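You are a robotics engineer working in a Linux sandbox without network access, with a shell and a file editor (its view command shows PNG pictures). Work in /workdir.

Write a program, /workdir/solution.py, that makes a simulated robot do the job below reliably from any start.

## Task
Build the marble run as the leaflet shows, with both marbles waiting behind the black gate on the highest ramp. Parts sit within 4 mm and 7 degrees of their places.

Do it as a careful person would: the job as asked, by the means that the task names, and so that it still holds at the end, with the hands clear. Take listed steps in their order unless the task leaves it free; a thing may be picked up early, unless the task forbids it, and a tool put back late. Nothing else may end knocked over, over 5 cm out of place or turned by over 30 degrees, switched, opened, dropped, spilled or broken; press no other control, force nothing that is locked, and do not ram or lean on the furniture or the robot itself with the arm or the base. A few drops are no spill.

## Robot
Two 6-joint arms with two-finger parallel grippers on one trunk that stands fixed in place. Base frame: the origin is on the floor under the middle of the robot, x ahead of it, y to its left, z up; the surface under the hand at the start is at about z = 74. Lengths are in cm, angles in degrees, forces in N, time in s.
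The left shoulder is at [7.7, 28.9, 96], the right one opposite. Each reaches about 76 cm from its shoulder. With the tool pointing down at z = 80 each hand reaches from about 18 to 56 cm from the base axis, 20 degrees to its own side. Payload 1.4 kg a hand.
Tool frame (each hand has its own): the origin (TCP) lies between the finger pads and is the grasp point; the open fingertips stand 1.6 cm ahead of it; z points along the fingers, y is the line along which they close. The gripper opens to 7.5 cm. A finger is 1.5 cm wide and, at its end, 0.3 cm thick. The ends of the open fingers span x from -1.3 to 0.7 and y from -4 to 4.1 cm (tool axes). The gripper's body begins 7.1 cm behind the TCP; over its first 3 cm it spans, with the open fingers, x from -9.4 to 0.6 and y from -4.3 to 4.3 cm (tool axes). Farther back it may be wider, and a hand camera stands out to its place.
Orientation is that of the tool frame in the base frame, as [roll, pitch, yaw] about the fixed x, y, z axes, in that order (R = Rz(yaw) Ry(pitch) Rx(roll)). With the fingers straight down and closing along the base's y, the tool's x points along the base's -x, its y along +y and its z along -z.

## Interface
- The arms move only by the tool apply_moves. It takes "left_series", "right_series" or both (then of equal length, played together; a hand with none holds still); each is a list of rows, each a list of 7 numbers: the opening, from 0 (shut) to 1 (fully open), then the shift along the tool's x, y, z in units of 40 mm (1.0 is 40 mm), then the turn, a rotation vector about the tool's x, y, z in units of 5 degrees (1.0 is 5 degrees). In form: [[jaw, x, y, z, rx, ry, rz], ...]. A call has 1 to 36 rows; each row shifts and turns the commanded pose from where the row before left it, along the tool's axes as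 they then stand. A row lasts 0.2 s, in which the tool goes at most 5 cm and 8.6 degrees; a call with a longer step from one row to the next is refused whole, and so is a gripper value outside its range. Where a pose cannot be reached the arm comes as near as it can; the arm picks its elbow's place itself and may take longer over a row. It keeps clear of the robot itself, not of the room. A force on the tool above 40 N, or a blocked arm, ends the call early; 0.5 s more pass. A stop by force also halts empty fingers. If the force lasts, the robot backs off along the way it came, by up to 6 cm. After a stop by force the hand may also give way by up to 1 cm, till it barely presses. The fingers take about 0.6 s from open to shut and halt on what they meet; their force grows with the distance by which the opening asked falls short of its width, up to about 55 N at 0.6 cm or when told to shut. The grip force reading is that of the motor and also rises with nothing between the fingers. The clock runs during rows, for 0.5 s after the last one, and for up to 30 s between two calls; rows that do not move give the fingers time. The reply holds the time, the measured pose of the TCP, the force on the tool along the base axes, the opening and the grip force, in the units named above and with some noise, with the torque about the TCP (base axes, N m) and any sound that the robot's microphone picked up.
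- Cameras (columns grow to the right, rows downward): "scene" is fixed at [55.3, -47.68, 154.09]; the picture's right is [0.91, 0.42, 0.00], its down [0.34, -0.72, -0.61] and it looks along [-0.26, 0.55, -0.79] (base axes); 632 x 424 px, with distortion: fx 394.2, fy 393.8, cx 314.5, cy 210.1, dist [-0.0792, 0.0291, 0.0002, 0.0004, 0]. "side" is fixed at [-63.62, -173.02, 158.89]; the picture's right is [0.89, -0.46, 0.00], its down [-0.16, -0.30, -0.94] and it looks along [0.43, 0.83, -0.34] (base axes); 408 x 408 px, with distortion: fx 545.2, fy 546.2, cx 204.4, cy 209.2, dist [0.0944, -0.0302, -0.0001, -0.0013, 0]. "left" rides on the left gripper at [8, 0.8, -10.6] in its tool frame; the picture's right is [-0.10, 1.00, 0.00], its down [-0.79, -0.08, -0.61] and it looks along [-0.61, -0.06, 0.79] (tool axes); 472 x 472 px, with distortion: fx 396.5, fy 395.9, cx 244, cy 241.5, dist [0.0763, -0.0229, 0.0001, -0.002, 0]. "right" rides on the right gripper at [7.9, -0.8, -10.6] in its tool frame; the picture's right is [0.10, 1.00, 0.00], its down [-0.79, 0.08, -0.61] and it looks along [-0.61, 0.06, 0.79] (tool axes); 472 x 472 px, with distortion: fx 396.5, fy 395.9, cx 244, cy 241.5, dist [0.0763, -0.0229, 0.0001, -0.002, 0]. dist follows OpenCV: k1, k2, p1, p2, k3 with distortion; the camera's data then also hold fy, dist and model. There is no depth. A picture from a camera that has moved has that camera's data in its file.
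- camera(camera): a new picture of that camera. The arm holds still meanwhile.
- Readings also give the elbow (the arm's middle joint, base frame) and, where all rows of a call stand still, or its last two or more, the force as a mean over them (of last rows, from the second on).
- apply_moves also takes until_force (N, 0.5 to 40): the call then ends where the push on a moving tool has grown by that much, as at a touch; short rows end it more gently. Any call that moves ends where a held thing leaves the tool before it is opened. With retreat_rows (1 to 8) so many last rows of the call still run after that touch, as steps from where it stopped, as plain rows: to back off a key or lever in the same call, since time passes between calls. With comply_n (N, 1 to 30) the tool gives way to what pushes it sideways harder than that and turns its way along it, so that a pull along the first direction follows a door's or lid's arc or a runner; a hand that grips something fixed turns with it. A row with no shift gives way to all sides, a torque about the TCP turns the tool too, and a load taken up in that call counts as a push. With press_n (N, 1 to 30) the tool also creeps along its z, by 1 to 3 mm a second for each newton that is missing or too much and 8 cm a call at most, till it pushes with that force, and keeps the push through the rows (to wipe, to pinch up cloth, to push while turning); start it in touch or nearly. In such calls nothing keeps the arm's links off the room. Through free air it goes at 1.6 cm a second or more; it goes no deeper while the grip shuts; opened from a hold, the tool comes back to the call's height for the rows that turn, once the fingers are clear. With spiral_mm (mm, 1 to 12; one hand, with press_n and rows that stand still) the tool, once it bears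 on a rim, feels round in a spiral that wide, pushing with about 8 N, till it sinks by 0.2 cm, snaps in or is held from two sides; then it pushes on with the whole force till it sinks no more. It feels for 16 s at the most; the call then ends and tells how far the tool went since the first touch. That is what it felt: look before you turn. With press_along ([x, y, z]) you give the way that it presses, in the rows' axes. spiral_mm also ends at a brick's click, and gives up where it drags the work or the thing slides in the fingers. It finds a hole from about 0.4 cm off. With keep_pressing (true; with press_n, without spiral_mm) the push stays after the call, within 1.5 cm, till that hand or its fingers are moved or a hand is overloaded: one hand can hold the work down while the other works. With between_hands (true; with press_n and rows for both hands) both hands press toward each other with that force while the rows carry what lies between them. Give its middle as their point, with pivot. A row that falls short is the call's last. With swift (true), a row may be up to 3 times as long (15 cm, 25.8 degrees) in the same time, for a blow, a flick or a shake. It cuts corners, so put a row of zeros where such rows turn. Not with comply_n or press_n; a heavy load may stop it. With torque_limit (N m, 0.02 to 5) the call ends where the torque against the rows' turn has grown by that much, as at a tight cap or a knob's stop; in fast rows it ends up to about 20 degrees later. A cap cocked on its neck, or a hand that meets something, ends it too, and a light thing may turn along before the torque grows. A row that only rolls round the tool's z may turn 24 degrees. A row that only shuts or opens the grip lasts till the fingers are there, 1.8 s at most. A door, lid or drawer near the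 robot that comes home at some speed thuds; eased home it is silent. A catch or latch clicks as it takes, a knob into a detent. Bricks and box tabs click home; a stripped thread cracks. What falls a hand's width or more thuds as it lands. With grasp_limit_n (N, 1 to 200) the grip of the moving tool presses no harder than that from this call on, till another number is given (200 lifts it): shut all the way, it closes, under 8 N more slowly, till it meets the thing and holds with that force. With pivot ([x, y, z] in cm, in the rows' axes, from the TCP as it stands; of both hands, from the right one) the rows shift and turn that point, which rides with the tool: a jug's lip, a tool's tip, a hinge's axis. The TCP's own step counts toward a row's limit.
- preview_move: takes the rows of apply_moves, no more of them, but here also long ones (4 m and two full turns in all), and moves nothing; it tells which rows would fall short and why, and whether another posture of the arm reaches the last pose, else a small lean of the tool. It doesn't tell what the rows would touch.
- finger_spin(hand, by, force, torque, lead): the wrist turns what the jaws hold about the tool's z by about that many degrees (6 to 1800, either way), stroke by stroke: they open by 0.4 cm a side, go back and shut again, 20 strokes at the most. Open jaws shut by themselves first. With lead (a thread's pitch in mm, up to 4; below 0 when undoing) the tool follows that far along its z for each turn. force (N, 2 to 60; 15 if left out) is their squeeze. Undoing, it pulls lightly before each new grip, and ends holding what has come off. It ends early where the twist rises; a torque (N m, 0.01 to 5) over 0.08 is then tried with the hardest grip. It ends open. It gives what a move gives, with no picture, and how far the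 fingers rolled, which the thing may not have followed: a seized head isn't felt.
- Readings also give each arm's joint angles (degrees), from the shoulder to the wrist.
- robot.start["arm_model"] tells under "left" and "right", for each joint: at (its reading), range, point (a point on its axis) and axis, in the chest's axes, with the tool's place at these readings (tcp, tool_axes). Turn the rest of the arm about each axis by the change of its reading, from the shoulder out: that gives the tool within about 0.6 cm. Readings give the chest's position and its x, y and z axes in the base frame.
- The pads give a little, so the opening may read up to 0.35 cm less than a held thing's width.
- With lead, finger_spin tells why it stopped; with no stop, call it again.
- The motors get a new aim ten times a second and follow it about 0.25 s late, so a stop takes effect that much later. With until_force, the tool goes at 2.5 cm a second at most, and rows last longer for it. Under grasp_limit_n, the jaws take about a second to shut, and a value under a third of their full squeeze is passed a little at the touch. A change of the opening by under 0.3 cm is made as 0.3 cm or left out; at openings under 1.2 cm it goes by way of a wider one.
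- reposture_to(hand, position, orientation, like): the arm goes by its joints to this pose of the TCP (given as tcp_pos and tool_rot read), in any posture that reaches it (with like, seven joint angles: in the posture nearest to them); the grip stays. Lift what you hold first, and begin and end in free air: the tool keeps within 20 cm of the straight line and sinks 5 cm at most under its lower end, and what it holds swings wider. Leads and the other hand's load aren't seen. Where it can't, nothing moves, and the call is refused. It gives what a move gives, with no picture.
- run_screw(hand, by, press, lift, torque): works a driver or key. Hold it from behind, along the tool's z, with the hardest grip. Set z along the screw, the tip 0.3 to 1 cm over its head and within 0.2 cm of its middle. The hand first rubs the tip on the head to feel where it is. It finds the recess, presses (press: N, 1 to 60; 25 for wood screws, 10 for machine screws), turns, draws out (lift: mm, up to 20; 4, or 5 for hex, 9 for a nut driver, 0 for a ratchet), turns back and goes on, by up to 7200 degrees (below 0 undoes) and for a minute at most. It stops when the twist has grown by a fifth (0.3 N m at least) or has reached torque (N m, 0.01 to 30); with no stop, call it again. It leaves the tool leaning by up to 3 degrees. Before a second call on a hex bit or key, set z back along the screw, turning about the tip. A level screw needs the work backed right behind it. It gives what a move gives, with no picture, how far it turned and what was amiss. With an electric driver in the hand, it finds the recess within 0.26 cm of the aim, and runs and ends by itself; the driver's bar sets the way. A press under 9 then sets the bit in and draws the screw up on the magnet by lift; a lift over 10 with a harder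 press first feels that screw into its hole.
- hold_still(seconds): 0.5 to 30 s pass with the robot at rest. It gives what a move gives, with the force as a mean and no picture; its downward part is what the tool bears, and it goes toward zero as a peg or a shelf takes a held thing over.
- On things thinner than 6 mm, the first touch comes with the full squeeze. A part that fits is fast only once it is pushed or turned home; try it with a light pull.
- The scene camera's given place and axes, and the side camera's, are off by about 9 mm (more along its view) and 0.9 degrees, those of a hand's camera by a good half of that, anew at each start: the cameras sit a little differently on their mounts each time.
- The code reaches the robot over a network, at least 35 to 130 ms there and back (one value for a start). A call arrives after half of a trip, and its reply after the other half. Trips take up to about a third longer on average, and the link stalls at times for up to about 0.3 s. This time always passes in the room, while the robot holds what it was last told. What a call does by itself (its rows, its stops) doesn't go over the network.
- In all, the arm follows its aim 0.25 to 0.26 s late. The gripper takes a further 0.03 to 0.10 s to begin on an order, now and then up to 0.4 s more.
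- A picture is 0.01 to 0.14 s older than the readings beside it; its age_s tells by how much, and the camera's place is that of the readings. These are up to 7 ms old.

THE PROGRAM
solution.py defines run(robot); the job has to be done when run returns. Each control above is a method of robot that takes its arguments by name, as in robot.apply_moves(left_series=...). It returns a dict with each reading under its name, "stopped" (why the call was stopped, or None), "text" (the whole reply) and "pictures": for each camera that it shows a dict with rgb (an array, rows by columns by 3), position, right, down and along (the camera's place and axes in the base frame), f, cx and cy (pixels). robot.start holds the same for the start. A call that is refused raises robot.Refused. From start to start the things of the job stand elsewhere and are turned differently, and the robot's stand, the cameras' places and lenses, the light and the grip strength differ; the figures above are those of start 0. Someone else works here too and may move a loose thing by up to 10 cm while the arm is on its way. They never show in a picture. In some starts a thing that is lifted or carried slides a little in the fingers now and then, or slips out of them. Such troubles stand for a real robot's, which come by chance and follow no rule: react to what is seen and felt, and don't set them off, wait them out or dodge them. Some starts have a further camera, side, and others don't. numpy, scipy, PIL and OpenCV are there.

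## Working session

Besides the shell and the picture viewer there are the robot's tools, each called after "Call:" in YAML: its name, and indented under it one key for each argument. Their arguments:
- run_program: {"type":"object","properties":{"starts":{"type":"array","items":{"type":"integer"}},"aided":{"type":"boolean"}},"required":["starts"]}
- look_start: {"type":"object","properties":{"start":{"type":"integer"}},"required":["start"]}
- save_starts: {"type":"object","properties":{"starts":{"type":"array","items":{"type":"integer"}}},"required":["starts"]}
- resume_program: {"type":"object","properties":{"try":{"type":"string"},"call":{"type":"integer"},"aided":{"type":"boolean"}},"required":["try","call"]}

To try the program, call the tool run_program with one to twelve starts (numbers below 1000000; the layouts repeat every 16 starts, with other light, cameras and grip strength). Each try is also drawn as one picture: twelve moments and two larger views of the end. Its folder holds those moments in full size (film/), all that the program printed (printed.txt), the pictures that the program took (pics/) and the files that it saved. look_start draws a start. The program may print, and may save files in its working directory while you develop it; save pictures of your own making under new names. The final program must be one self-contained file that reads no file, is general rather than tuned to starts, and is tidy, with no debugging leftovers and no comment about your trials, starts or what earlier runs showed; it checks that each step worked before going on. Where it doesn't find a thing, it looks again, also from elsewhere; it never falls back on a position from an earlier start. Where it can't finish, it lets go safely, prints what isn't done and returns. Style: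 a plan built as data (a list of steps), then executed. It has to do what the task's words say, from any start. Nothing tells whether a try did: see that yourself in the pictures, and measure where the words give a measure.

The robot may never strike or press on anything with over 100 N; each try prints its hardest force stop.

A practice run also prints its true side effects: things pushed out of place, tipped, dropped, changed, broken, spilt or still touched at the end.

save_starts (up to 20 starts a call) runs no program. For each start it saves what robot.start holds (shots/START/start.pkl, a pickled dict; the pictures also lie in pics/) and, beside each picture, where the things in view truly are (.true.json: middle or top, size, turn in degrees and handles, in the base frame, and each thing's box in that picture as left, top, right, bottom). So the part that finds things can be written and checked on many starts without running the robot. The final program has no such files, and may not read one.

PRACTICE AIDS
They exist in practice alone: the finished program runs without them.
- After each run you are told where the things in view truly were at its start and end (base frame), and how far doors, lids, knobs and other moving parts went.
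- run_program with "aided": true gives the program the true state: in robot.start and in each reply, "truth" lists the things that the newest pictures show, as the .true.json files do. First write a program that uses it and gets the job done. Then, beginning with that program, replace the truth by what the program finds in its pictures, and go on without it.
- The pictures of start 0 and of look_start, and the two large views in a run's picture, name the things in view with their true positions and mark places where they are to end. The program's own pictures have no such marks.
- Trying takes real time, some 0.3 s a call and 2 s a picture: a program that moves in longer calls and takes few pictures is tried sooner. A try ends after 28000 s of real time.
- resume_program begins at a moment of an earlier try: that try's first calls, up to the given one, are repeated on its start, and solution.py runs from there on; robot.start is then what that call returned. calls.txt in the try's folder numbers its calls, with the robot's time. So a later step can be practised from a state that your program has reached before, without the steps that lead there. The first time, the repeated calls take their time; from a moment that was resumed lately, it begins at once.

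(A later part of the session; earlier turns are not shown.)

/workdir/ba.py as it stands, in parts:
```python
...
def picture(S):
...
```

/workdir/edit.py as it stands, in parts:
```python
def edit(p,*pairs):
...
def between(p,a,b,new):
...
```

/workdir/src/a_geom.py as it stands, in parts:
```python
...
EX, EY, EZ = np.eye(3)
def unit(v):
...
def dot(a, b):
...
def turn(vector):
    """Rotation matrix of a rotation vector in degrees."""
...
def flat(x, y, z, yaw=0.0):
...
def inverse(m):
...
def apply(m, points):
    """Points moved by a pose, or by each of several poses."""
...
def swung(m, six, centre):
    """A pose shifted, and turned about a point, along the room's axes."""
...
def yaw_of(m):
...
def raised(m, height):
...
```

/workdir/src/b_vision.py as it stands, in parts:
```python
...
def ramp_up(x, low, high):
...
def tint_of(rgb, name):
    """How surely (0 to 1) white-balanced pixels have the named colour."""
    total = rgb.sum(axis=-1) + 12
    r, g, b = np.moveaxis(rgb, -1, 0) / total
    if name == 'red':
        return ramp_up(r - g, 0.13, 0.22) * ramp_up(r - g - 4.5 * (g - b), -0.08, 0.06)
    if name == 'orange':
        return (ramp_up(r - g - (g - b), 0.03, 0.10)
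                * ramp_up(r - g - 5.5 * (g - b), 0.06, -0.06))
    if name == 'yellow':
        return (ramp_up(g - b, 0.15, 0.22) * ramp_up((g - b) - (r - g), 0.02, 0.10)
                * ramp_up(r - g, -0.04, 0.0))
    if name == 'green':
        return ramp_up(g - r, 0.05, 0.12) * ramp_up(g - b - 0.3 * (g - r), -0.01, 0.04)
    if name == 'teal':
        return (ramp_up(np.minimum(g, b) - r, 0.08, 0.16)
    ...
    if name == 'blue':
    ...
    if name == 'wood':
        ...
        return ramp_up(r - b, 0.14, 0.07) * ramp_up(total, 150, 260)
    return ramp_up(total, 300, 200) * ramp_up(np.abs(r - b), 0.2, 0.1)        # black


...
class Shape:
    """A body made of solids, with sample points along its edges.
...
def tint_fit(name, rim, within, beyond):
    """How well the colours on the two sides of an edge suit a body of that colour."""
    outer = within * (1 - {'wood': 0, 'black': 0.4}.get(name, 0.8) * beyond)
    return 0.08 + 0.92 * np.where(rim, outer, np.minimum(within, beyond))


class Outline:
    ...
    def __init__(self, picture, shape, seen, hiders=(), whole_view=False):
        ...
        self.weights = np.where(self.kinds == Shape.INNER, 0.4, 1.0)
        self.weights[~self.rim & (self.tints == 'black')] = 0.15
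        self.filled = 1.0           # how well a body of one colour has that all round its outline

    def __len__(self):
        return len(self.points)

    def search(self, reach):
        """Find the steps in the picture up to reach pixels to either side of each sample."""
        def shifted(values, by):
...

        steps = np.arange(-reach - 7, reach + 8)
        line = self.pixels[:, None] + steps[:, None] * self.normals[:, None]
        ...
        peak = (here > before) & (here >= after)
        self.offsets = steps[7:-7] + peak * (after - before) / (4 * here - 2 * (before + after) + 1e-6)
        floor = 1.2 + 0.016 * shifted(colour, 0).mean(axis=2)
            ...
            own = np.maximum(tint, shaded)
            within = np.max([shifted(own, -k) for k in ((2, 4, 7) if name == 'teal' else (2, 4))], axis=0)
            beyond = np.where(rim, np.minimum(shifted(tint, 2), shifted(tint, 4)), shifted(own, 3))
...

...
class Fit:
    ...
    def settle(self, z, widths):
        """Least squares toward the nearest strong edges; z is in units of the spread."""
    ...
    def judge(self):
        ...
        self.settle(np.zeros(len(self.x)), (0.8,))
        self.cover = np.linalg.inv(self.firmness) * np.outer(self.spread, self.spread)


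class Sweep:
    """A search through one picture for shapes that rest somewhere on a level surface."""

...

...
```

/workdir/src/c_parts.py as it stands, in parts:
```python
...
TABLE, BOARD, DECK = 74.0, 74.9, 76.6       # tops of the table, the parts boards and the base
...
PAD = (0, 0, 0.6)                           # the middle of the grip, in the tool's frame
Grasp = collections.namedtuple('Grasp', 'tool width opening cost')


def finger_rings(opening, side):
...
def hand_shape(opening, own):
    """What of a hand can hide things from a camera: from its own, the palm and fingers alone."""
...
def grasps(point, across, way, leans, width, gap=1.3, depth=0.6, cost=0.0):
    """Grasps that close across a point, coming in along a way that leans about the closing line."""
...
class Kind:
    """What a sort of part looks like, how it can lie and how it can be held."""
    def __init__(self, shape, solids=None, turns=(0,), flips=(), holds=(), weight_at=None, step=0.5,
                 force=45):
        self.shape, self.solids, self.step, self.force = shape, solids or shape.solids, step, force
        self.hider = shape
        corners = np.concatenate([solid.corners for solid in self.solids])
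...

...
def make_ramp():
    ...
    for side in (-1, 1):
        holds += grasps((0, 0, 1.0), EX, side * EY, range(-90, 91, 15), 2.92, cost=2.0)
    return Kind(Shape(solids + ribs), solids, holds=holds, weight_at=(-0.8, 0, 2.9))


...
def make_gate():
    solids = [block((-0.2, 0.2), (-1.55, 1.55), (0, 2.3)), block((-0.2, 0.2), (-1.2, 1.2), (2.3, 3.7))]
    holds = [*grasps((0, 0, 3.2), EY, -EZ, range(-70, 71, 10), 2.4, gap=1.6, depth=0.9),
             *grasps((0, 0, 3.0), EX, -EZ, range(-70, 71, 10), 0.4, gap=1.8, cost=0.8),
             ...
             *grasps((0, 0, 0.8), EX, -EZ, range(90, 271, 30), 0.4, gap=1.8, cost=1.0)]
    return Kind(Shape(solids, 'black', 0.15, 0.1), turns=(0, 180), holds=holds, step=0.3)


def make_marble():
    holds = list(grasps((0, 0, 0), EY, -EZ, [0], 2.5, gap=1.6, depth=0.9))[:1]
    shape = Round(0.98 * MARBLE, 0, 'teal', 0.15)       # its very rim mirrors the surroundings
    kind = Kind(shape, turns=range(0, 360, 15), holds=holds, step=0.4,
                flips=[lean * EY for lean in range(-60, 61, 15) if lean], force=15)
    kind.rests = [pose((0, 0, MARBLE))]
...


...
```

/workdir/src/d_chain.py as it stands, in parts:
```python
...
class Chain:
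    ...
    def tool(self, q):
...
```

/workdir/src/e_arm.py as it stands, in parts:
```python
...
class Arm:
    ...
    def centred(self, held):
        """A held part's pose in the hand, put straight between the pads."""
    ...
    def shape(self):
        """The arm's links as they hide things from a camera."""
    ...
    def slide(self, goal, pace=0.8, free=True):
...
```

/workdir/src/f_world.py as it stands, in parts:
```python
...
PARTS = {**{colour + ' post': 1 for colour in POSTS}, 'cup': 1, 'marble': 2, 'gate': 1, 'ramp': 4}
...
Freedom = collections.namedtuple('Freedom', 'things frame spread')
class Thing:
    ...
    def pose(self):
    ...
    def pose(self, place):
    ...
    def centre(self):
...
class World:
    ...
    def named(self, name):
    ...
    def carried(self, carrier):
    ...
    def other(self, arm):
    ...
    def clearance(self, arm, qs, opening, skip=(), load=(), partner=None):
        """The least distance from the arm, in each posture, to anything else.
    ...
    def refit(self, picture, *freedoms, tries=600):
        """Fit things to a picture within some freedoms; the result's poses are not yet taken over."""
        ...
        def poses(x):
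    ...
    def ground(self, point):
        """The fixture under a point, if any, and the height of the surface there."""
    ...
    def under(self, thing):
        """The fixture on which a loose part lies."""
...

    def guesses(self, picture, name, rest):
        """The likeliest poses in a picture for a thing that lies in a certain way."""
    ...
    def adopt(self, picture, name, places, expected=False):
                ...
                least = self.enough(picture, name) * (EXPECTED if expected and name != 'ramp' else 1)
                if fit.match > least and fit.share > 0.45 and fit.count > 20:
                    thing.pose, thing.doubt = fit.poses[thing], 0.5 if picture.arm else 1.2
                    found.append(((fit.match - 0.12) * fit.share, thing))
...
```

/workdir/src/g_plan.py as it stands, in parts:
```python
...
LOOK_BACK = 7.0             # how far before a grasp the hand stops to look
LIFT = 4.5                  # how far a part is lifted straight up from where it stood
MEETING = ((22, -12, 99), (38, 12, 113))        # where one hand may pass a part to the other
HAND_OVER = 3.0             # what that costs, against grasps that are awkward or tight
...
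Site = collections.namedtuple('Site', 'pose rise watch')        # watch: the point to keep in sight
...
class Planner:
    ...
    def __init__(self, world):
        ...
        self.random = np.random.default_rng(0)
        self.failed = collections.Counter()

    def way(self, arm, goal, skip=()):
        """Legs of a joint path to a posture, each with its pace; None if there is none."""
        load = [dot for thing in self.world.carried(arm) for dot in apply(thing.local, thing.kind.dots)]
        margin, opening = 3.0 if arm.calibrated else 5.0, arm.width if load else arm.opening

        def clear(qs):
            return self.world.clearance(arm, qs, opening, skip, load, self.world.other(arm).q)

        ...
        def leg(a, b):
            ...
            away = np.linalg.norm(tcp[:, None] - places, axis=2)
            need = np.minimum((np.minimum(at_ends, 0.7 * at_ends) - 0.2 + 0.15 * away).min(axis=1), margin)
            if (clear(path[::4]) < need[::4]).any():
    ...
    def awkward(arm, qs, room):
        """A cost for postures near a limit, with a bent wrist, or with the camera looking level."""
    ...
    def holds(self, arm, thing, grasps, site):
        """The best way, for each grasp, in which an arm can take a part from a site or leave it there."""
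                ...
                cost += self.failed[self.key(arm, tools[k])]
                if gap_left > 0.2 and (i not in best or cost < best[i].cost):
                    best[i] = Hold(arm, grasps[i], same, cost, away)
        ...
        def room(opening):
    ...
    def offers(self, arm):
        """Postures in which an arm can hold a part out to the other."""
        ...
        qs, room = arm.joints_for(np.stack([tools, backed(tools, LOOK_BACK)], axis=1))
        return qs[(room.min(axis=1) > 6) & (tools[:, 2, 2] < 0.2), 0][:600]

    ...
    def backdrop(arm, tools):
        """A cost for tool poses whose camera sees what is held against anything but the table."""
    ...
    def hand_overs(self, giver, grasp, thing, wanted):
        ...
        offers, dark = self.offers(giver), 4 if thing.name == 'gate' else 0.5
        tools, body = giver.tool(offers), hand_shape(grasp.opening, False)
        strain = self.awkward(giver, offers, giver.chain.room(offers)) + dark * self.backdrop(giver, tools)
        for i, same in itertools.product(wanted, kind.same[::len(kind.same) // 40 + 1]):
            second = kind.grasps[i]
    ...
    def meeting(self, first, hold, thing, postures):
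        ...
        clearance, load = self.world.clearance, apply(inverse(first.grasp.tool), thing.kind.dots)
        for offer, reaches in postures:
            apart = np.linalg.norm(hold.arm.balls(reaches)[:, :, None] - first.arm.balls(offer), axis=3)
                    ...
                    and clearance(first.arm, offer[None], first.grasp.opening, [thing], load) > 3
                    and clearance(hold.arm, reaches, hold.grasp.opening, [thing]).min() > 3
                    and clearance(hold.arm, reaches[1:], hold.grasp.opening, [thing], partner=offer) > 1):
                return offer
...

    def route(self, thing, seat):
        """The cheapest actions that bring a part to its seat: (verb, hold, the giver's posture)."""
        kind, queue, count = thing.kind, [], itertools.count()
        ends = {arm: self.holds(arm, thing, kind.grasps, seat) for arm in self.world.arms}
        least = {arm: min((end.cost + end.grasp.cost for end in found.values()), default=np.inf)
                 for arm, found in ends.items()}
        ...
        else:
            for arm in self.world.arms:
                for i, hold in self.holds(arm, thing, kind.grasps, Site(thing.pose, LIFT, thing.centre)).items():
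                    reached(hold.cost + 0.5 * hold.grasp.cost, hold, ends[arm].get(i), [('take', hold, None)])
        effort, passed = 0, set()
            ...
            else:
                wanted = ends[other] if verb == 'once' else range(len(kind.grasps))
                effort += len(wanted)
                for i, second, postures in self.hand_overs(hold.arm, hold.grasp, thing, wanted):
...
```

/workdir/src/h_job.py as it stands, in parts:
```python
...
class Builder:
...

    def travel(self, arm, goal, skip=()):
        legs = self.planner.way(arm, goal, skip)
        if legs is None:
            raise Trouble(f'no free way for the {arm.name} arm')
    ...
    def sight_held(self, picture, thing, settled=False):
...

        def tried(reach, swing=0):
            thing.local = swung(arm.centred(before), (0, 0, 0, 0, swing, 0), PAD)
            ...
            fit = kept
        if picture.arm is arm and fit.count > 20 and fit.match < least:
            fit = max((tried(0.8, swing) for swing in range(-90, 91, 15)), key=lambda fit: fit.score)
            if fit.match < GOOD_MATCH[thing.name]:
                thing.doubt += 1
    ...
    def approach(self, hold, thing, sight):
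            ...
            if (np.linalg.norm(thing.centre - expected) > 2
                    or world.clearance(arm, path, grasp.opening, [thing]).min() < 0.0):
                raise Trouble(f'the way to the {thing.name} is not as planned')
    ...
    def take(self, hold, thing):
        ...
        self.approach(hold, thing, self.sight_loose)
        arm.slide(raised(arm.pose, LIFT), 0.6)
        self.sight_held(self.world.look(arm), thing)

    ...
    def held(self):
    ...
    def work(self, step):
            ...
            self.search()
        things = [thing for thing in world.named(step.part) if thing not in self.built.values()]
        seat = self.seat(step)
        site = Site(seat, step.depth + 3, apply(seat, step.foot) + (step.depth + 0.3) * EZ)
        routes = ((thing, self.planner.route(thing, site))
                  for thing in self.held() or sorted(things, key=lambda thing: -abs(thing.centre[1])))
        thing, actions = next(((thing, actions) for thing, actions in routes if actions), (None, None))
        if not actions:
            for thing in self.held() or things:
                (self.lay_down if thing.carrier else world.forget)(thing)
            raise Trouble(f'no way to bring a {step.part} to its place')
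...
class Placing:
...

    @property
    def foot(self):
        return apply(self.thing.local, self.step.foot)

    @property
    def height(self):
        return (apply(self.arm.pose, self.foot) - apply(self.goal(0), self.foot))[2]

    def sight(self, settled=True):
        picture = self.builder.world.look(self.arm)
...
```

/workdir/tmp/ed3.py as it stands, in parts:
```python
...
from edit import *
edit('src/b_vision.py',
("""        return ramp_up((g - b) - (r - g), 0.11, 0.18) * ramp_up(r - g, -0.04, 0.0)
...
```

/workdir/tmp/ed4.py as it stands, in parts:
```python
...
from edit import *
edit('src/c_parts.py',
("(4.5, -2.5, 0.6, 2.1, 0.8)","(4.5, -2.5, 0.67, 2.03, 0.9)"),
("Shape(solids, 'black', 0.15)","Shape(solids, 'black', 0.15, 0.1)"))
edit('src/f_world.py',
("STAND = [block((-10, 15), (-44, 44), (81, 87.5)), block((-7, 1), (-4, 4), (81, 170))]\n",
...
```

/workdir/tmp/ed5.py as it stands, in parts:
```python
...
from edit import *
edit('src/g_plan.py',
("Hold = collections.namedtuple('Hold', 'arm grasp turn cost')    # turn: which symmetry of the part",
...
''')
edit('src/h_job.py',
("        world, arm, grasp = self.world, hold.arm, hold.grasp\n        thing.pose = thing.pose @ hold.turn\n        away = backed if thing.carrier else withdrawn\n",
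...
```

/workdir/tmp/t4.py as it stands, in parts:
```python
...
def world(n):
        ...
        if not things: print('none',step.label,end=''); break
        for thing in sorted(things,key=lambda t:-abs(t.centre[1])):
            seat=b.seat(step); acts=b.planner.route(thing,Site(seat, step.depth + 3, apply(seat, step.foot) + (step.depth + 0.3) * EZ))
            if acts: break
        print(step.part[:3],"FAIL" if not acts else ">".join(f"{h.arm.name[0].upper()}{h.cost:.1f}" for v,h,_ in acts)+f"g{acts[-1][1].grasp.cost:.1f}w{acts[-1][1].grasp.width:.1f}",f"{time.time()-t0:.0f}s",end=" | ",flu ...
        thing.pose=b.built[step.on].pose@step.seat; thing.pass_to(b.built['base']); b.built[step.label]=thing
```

View /workdir/tmp/m.png

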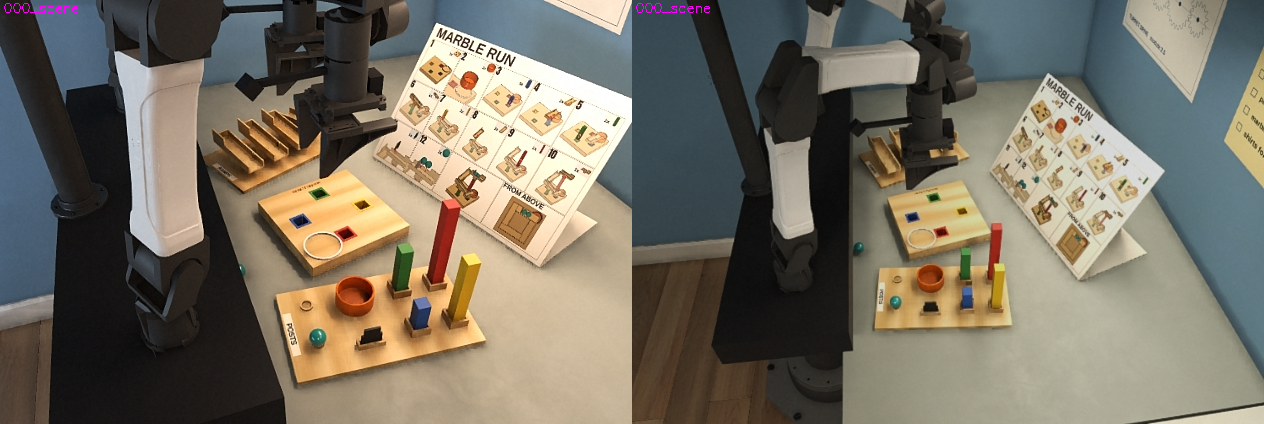

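```bash
cd /workdir && python3 - <<'E'
from edit import edit, between
edit('src/b_vision.py',
("""    return ramp_up(total, 300, 200) * ramp_up(np.abs(r - b), 0.2, 0.1)        # black""",
"""    darkest = {'black': 200, 'grey': 320}[name]         # grey is black with the light on it
    return ramp_up(total, darkest + 100, darkest) * ramp_up(np.abs(r - b), 0.2, 0.1)"""),
("{'wood': 0, 'black': 0.4}","{'wood': 0, 'black': 0.4, 'grey': 0.4}"),
("""        self.weights[~self.rim & (self.tints == 'black')] = 0.15
""","""        self.weights[~self.rim & (self.tints == 'black')] = 0.15
        lit = np.max([(normal @ up > 0.5) & (dot(ray, normal) < 0) for normal in (n1, n2)], axis=0)
        self.tints = np.where(lit & (self.tints == 'black'), 'grey', self.tints)
        # A marble's rim mirrors its surroundings; its own colour shows only farther in.
        self.insets = [2, 4]
        if 'teal' in self.tints:
            self.insets += [7, max(7, round(0.55 * picture.focal[0] / seen[2, 3]))]
"""),
("""        steps = np.arange(-reach - 7, reach + 8)""","""        extra = max(self.insets)
        steps = np.arange(-reach - extra, reach + extra + 1)"""),
("steps[7:-7]","steps[extra:-extra]"),
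("for k in ((2, 4, 7) if name == 'teal' else (2, 4))], axis=0)","for k in self.insets], axis=0)"),
)
edit('src/c_parts.py',
("""        holds += grasps((0, 0, 1.0), EX, side * EY, range(-90, 91, 15), 2.92, cost=2.0)
""","""        holds += grasps((0, 0, 1.0), EX, side * EY, range(-90, 91, 15), 2.92, cost=2.0)
    holds += grasps((0, 0, 0.8), EY, EZ, range(-75, 76, 15), 2.92, cost=2.0)
"""),
("range(-70, 71, 10), 2.4, gap=1.6, depth=0.9)","range(-70, 71, 10), 2.4, gap=1.6, depth=1.0)"),
("""    return Kind(Shape(solids, 'black', 0.15, 0.1), turns=(0, 180), holds=holds, step=0.3)""",
"""    kind = Kind(Shape(solids, 'black', 0.15, 0.1), turns=(0, 180), holds=holds, step=0.3)
    kind.rests.sort(key=lambda rest: -abs(rest[2, 0]))      # out of its holder it lies flat
    return kind"""),
("""    holds = list(grasps((0, 0, 0), EY, -EZ, [0], 2.5, gap=1.6, depth=0.9))[:1]
""","""    holds = [next(grasps((0, 0, 0), EY, -EZ, [0], 2.5, gap=1.6, depth=0.9))]
    holds += [next(grasps((0, 0, 0), turn(roll * EX) @ EY, turn(roll * EX) @ -EZ, [0], 2.5,
                          gap=0.9, depth=1.45, cost=TRICKY)) for roll in (0, -15, 15, -28, 28)]
"""),
("""Grasp = collections.namedtuple('Grasp', 'tool width opening cost')
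""","""Grasp = collections.namedtuple('Grasp', 'tool width opening cost')
TRICKY = 3.0                                # the cost of grasps that are a last resort
"""),
("""                 force=45):
        self.shape, self.solids, self.step, self.force = shape, solids or shape.solids, step, force
""","""                 force=45, lift=4.5):
        self.shape, self.solids, self.step = shape, solids or shape.solids, step
        self.force, self.lift = force, lift     # the grip's force; how far it is lifted straight up
"""),
("if lean], force=15)","if lean], force=15, lift=0)"),
)
edit('src/f_world.py',
("""    def guesses(self, picture, name, rest):""","""    def settle(self):
        \"\"\"Lay the boards level again, with what is on them, and let nothing sink into its ground.\"\"\"
        for board in (*self.named('post board'), *self.named('ramp board')):
            move = flat(*board.pose[:2, 3], BOARD, yaw_of(board.pose)) @ inverse(board.pose)
            for thing in [board, *(thing for thing in self.things if self.under(thing) is board)]:
                thing.pose = move @ thing.pose
        for thing in self.things:
            if thing.name in PARTS and not thing.carrier:
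                lowest = apply(thing.pose, thing.kind.corners)[:, 2].min()
                thing.pose = raised(thing.pose, max(self.ground(thing.centre)[1] - lowest, 0))

    def guesses(self, picture, name, rest):"""),
("""                if fit.match > least and fit.share > 0.45 and fit.count > 20:
""","""                if fit.match > least and fit.share > 0.45 and fit.count > 20 and (expected or fit.breadth > 1):
"""),
)
edit('src/b_vision.py',
("""class Sweep:
""","""    @property
    def breadth(self):
        \"\"\"How wide, in cm, the first shape looks where it is narrowest; a sliver may be a shadow.\"\"\"
        outline, distance = self.outlines[0], self.seen(self.x)[0][2, 3]
        return min(cv2.minAreaRect(np.float32(outline.pixels))[1]) * distance / outline.picture.focal[0]


class Sweep:
"""),("""self.spread, self.spread)


    @property""","""self.spread, self.spread)

    @property"""))
edit('src/g_plan.py',
("LIFT = 4.5                  # how far a part is lifted straight up from where it stood\n","LIFT = 4.5                  # how far a part is first moved from where it stood\n"),
("""        self.failed = collections.Counter()

    def way(self, arm, goal, skip=()):
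        \"\"\"Legs of a joint path to a posture, each with its pace; None if there is none.\"\"\"
        load = [dot for thing in self.world.carried(arm) for dot in apply(thing.local, thing.kind.dots)]
        margin, opening = 3.0 if arm.calibrated else 5.0, arm.width if load else arm.opening
""","""        self.failed = collections.Counter()
        self.slack = 0.0            # how much of the usual room round a grasp is done without

    def way(self, arm, goal, caution=1.0):
        \"\"\"Legs of a joint path to a posture, each with its pace; None if there is none.\"\"\"
        load = [dot for thing in self.world.carried(arm) for dot in apply(thing.local, thing.kind.dots)]
        margin, opening = caution * (3.0 if arm.calibrated else 5.0), arm.width if load else arm.opening
"""),
("return self.world.clearance(arm, qs, opening, skip, load, self.world.other(arm).q)","return self.world.clearance(arm, qs, opening, (), load, self.world.other(arm).q)"),
("need = np.minimum((np.minimum(at_ends, 0.7 * at_ends) - 0.2 + 0.15 * away).min(axis=1), margin)",
 "need = np.minimum(at_ends, 0.7 * caution * at_ends) - 0.2 + 0.15 * caution * away\n            need = np.minimum(need.min(axis=1), margin)"),
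("if gap_left > 0.2 and (i not in best","if gap_left > 0.2 - self.slack and (i not in best"),
("return qs[(room.min(axis=1) > 6) & (tools[:, 2, 2] < 0.2), 0][:600]","return qs[(room.min(axis=1) > 6) & (tools[:, 2, 2] < 0.2)][:600]"),
("""        \"\"\"Postures in which an arm can hold a part out to the other.\"\"\"""","""        \"\"\"Postures in which an arm can hold a part out to the other, and to which it then backs off.\"\"\""""),
("""        tools, body = giver.tool(offers), hand_shape(grasp.opening, False)
        strain = self.awkward(giver, offers, giver.chain.room(offers)) + dark * self.backdrop(giver, tools)
""","""        tools, body = giver.tool(offers[:, 0]), hand_shape(grasp.opening, False)
        strain = self.awkward(giver, offers[:, 0], giver.chain.room(offers[:, 0]))
        strain += dark * self.backdrop(giver, tools)
"""),
("""        for offer, reaches in postures:""","""        for (offer, retreat), reaches in postures:"""),
("""                    and clearance(hold.arm, reaches, hold.grasp.opening, [thing]).min() > 3
""","""                    and clearance(first.arm, retreat[None], 7.5, [thing]) > 1.5
                    and clearance(hold.arm, reaches, hold.grasp.opening, [thing]).min() > 3
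"""),
("""    def route(self, thing, seat):
        \"\"\"The cheapest actions that bring a part to its seat: (verb, hold, the giver's posture).\"\"\"
        kind, queue, count = thing.kind, [], itertools.count()
        ends = {arm: self.holds(arm, thing, kind.grasps, seat) for arm in self.world.arms}
""","""    def choose(self, things, seat):
        \"\"\"The first of some parts that can be brought to a seat, and how; with less room if need be.\"\"\"
        for self.slack, thing in itertools.product((0.0, 0.4), things):
            actions = self.route(thing, seat)
            if actions:
                return thing, actions
        return None, None

    def route(self, thing, seat):
        \"\"\"The cheapest actions that bring a part to its seat: (verb, hold, the giver's posture).\"\"\"
        queue, count = [], itertools.count()
        usable = [grasp for grasp in thing.kind.grasps if self.slack or grasp.cost < TRICKY]
        ends = {arm: self.holds(arm, thing, usable, seat) for arm in self.world.arms}
"""),
("""            for arm in self.world.arms:
                for i, hold in self.holds(arm, thing, kind.grasps, Site(thing.pose, LIFT, thing.centre)).items():
""","""            site = Site(thing.pose, thing.kind.lift, thing.centre)
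            for arm in self.world.arms:
                for i, hold in self.holds(arm, thing, usable, site).items():
"""),
("range(len(kind.grasps))\n                effort","range(len(usable))\n                effort"),
)
edit('src/h_job.py',
("""    def travel(self, arm, goal, skip=()):
        legs = self.planner.way(arm, goal, skip)
""","""    def travel(self, arm, goal):
        legs = self.planner.way(arm, goal) or self.planner.way(arm, goal, 0.35)
"""),
("""                    or world.clearance(arm, path, grasp.opening, [thing]).min() < 0.0):""",
 """                    or world.clearance(arm, path, grasp.opening, [thing]).min() < -self.planner.slack):"""),
("""        arm.slide(raised(arm.pose, LIFT), 0.6)
        self.sight_held""","""        arm.slide((raised if thing.kind.lift else hold.away)(arm.pose, LIFT), 0.6)
        self.sight_held"""),
("""        things = [thing for thing in world.named(step.part) if thing not in self.built.values()]
        seat = self.seat(step)
        site = Site(seat, step.depth + 3, apply(seat, step.foot) + (step.depth + 0.3) * EZ)
        routes = ((thing, self.planner.route(thing, site))
                  for thing in self.held() or sorted(things, key=lambda thing: -abs(thing.centre[1])))
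        thing, actions = next(((thing, actions) for thing, actions in routes if actions), (None, None))
        if not actions:
            for thing in self.held() or things:
""","""        world.settle()
        things = [thing for thing in world.named(step.part) if thing not in self.built.values()]
        things = self.held() or sorted(things, key=lambda thing: -abs(thing.centre[1]))
        seat = self.seat(step)
        site = Site(seat, step.depth + 3, apply(seat, step.foot) + (step.depth + 0.3) * EZ)
        thing, actions = self.planner.choose(things, site)
        if not actions:
            for thing in things:
"""),
)
between('src/h_job.py',"        def tried(reach, swing=0):","        if picture.arm is arm and fit.count > 20","""        def tried(reach, start=arm.centred(before)):
            thing.local = start
            freedom = Freedom([thing], arm.pose @ pose(PAD), (reach, 0.04, reach, 0.4, 12 * reach, 0.5))
            if picture.arm is not arm:
                freedom = Freedom([thing], pose(thing.centre, picture.eye[:3, :3]),
                                  (0.3 + reach, 0.3 + reach, 0.3, 1.5, 1.5, 1.5))
            found, thing.local = refit(picture, freedom), before
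            return found

        def merit(found):
            return found.match - 0.03 * gap(found.poses[thing], thing.pose)[0]

        kept = refit(picture, Freedom([thing], thing.pose, [1e-3] * 6), tries=0)
        fit, wider = tried(0.2), tried(0.8)
        if wider.match > max(fit.match + 0.04, least):
            fit = wider
        if picture.arm is arm and gap(fit.poses[thing], thing.pose)[0] > 0.5:
            ray, slid = unit(PAD - arm.mount[:3, 3]) * (1, 0, 1), inverse(arm.pose) @ fit.poses[thing]
            fit = max(fit, *(tried(0.3, pose(k * ray) @ slid) for k in (-1.2, -0.6, 0.6, 1.2)), key=merit)
        if fit.match < kept.match + (0.06 if settled else -0.05):
            fit = kept
""")
edit('src/h_job.py',("""            fit = max((tried(0.8, swing) for swing in range(-90, 91, 15)), key=lambda fit: fit.score)
""","""            swings = (swung(arm.centred(before), np.r_[0 * EY, angle * EY], PAD) for angle in range(-90, 91, 15))
            fit = max((tried(0.8, start) for start in swings), key=lambda fit: fit.score)
"""))
edit('./tmp/t4.py',("""        for thing in sorted(things,key=lambda t:-abs(t.centre[1])):
            seat=b.seat(step); acts=b.planner.route(thing,Site(seat, step.depth + 3, apply(seat, step.foot) + (step.depth + 0.3) * EZ))
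            if acts: break
""","""        seat=b.seat(step); thing,acts=b.planner.choose(sorted(things,key=lambda t:-abs(t.centre[1])),Site(seat, step.depth + 3, apply(seat, step.foot) + (step.depth + 0.3) * EZ)); thing=thing or things[0]
        print('!'*(b.planner.slack>0),end='')
"""))
E
cat edit.py; grep -n "if picture.arm is arm and fit.count" -A6 src/h_job.py; timeout 560 python3 tmp/t4.py 12 14
```

```text
def edit(p,*pairs):
    p='/workdir/'+(p if p.endswith('tail.py') or '/' in p or p=='extra.py' else 'src/'+p); s=open(p).read()
    for a,b in pairs:
        assert a in s,(p,a); s=s.replace(a,b)
    open(p,'w').write(s)
def between(p,a,b,new):
    p='/workdir/src/'+p.replace('src/',''); s=open(p).read(); i=s.index(a); j=s.index(b,i) if b else len(s); open(p,'w').write(s[:i]+new+s[j:])
228:        if picture.arm is arm and fit.count > 20 and fit.match < least:
229-            swings = (swung(arm.centred(before), np.r_[0 * EY, angle * EY], PAD) for angle in range(-90, 91, 15))
230-            fit = max((tried(0.8, start) for start in swings), key=lambda fit: fit.score)
231-            if fit.match < GOOD_MATCH[thing.name]:
232-                thing.doubt += 1
233-                raise Trouble(f'the {thing.name} is not seen in the hand')
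234-        thing.pose, thing.doubt = fit.poses[thing], 0.3

start 12 []: cup R1.4>R0.9g0.0w5.9 3s | blu R1.7>R1.0g0.2w2.0 2s | ram L2.3>L0.6g0.0w3.8 1s | gre R1.5>R1.0g0.2w2.0 2s | ram L1.0>L1.7g0.1w3.8 1s | yel R0.1>R0.2g0.1w2.0 1s | ram L0.1>R3.9>L3.8>L1.5g0.2w3.8 7s | red R0.1>R0.3g0.1w2.0 1s | ram R0.3>L4.3>L2.8g0.9w3.8 1s | gat R0.6>R0.7g0.1w2.4 1s | mar R1.5>R1.5g0.0w2.5 1s | !mar FAIL 13s | 
start 14 []: cup L2.0>L2.1g0.2w5.9 2s | blu R1.6>R0.8g0.2w2.0 1s | ram L1.4>R4.9>R0.4g1.3w3.8 1s | gre R1.9>R0.8g0.2w2.0 1s | ram L1.0>L0.7g0.1w3.8 1s | yel R0.8>R2.7g0.2w2.0 1s | ram L1.0>L1.0g0.0w3.8 1s | red R1.8>R1.7g0.3w2.0 1s | ram L1.4>L1.4g0.1w3.8 1s | gat R2.4>R2.0g1.1w0.4 1s | mar R1.7>R2.9g0.0w2.5 1s | mar L1.8>L2.5g0.0w2.5 1s | 
```

```bash
cd /workdir && ls && wc -l src/*.py
```

```text
ba.py
build.py
cmp.py
dev.py
devtail.py
edit.py
explib.py
explib2.py
extra.py
kin.py
lg
mont.py
pics
replay.py
resume.py
runs
shots
solution.py
src
start0
tmp
view.py
   140 src/a_geom.py
   488 src/b_vision.py
   251 src/c_parts.py
   100 src/d_chain.py
   243 src/e_arm.py
   355 src/f_world.py
   289 src/g_plan.py
   556 src/h_job.py
    11 src/head.py
  2433 total
```

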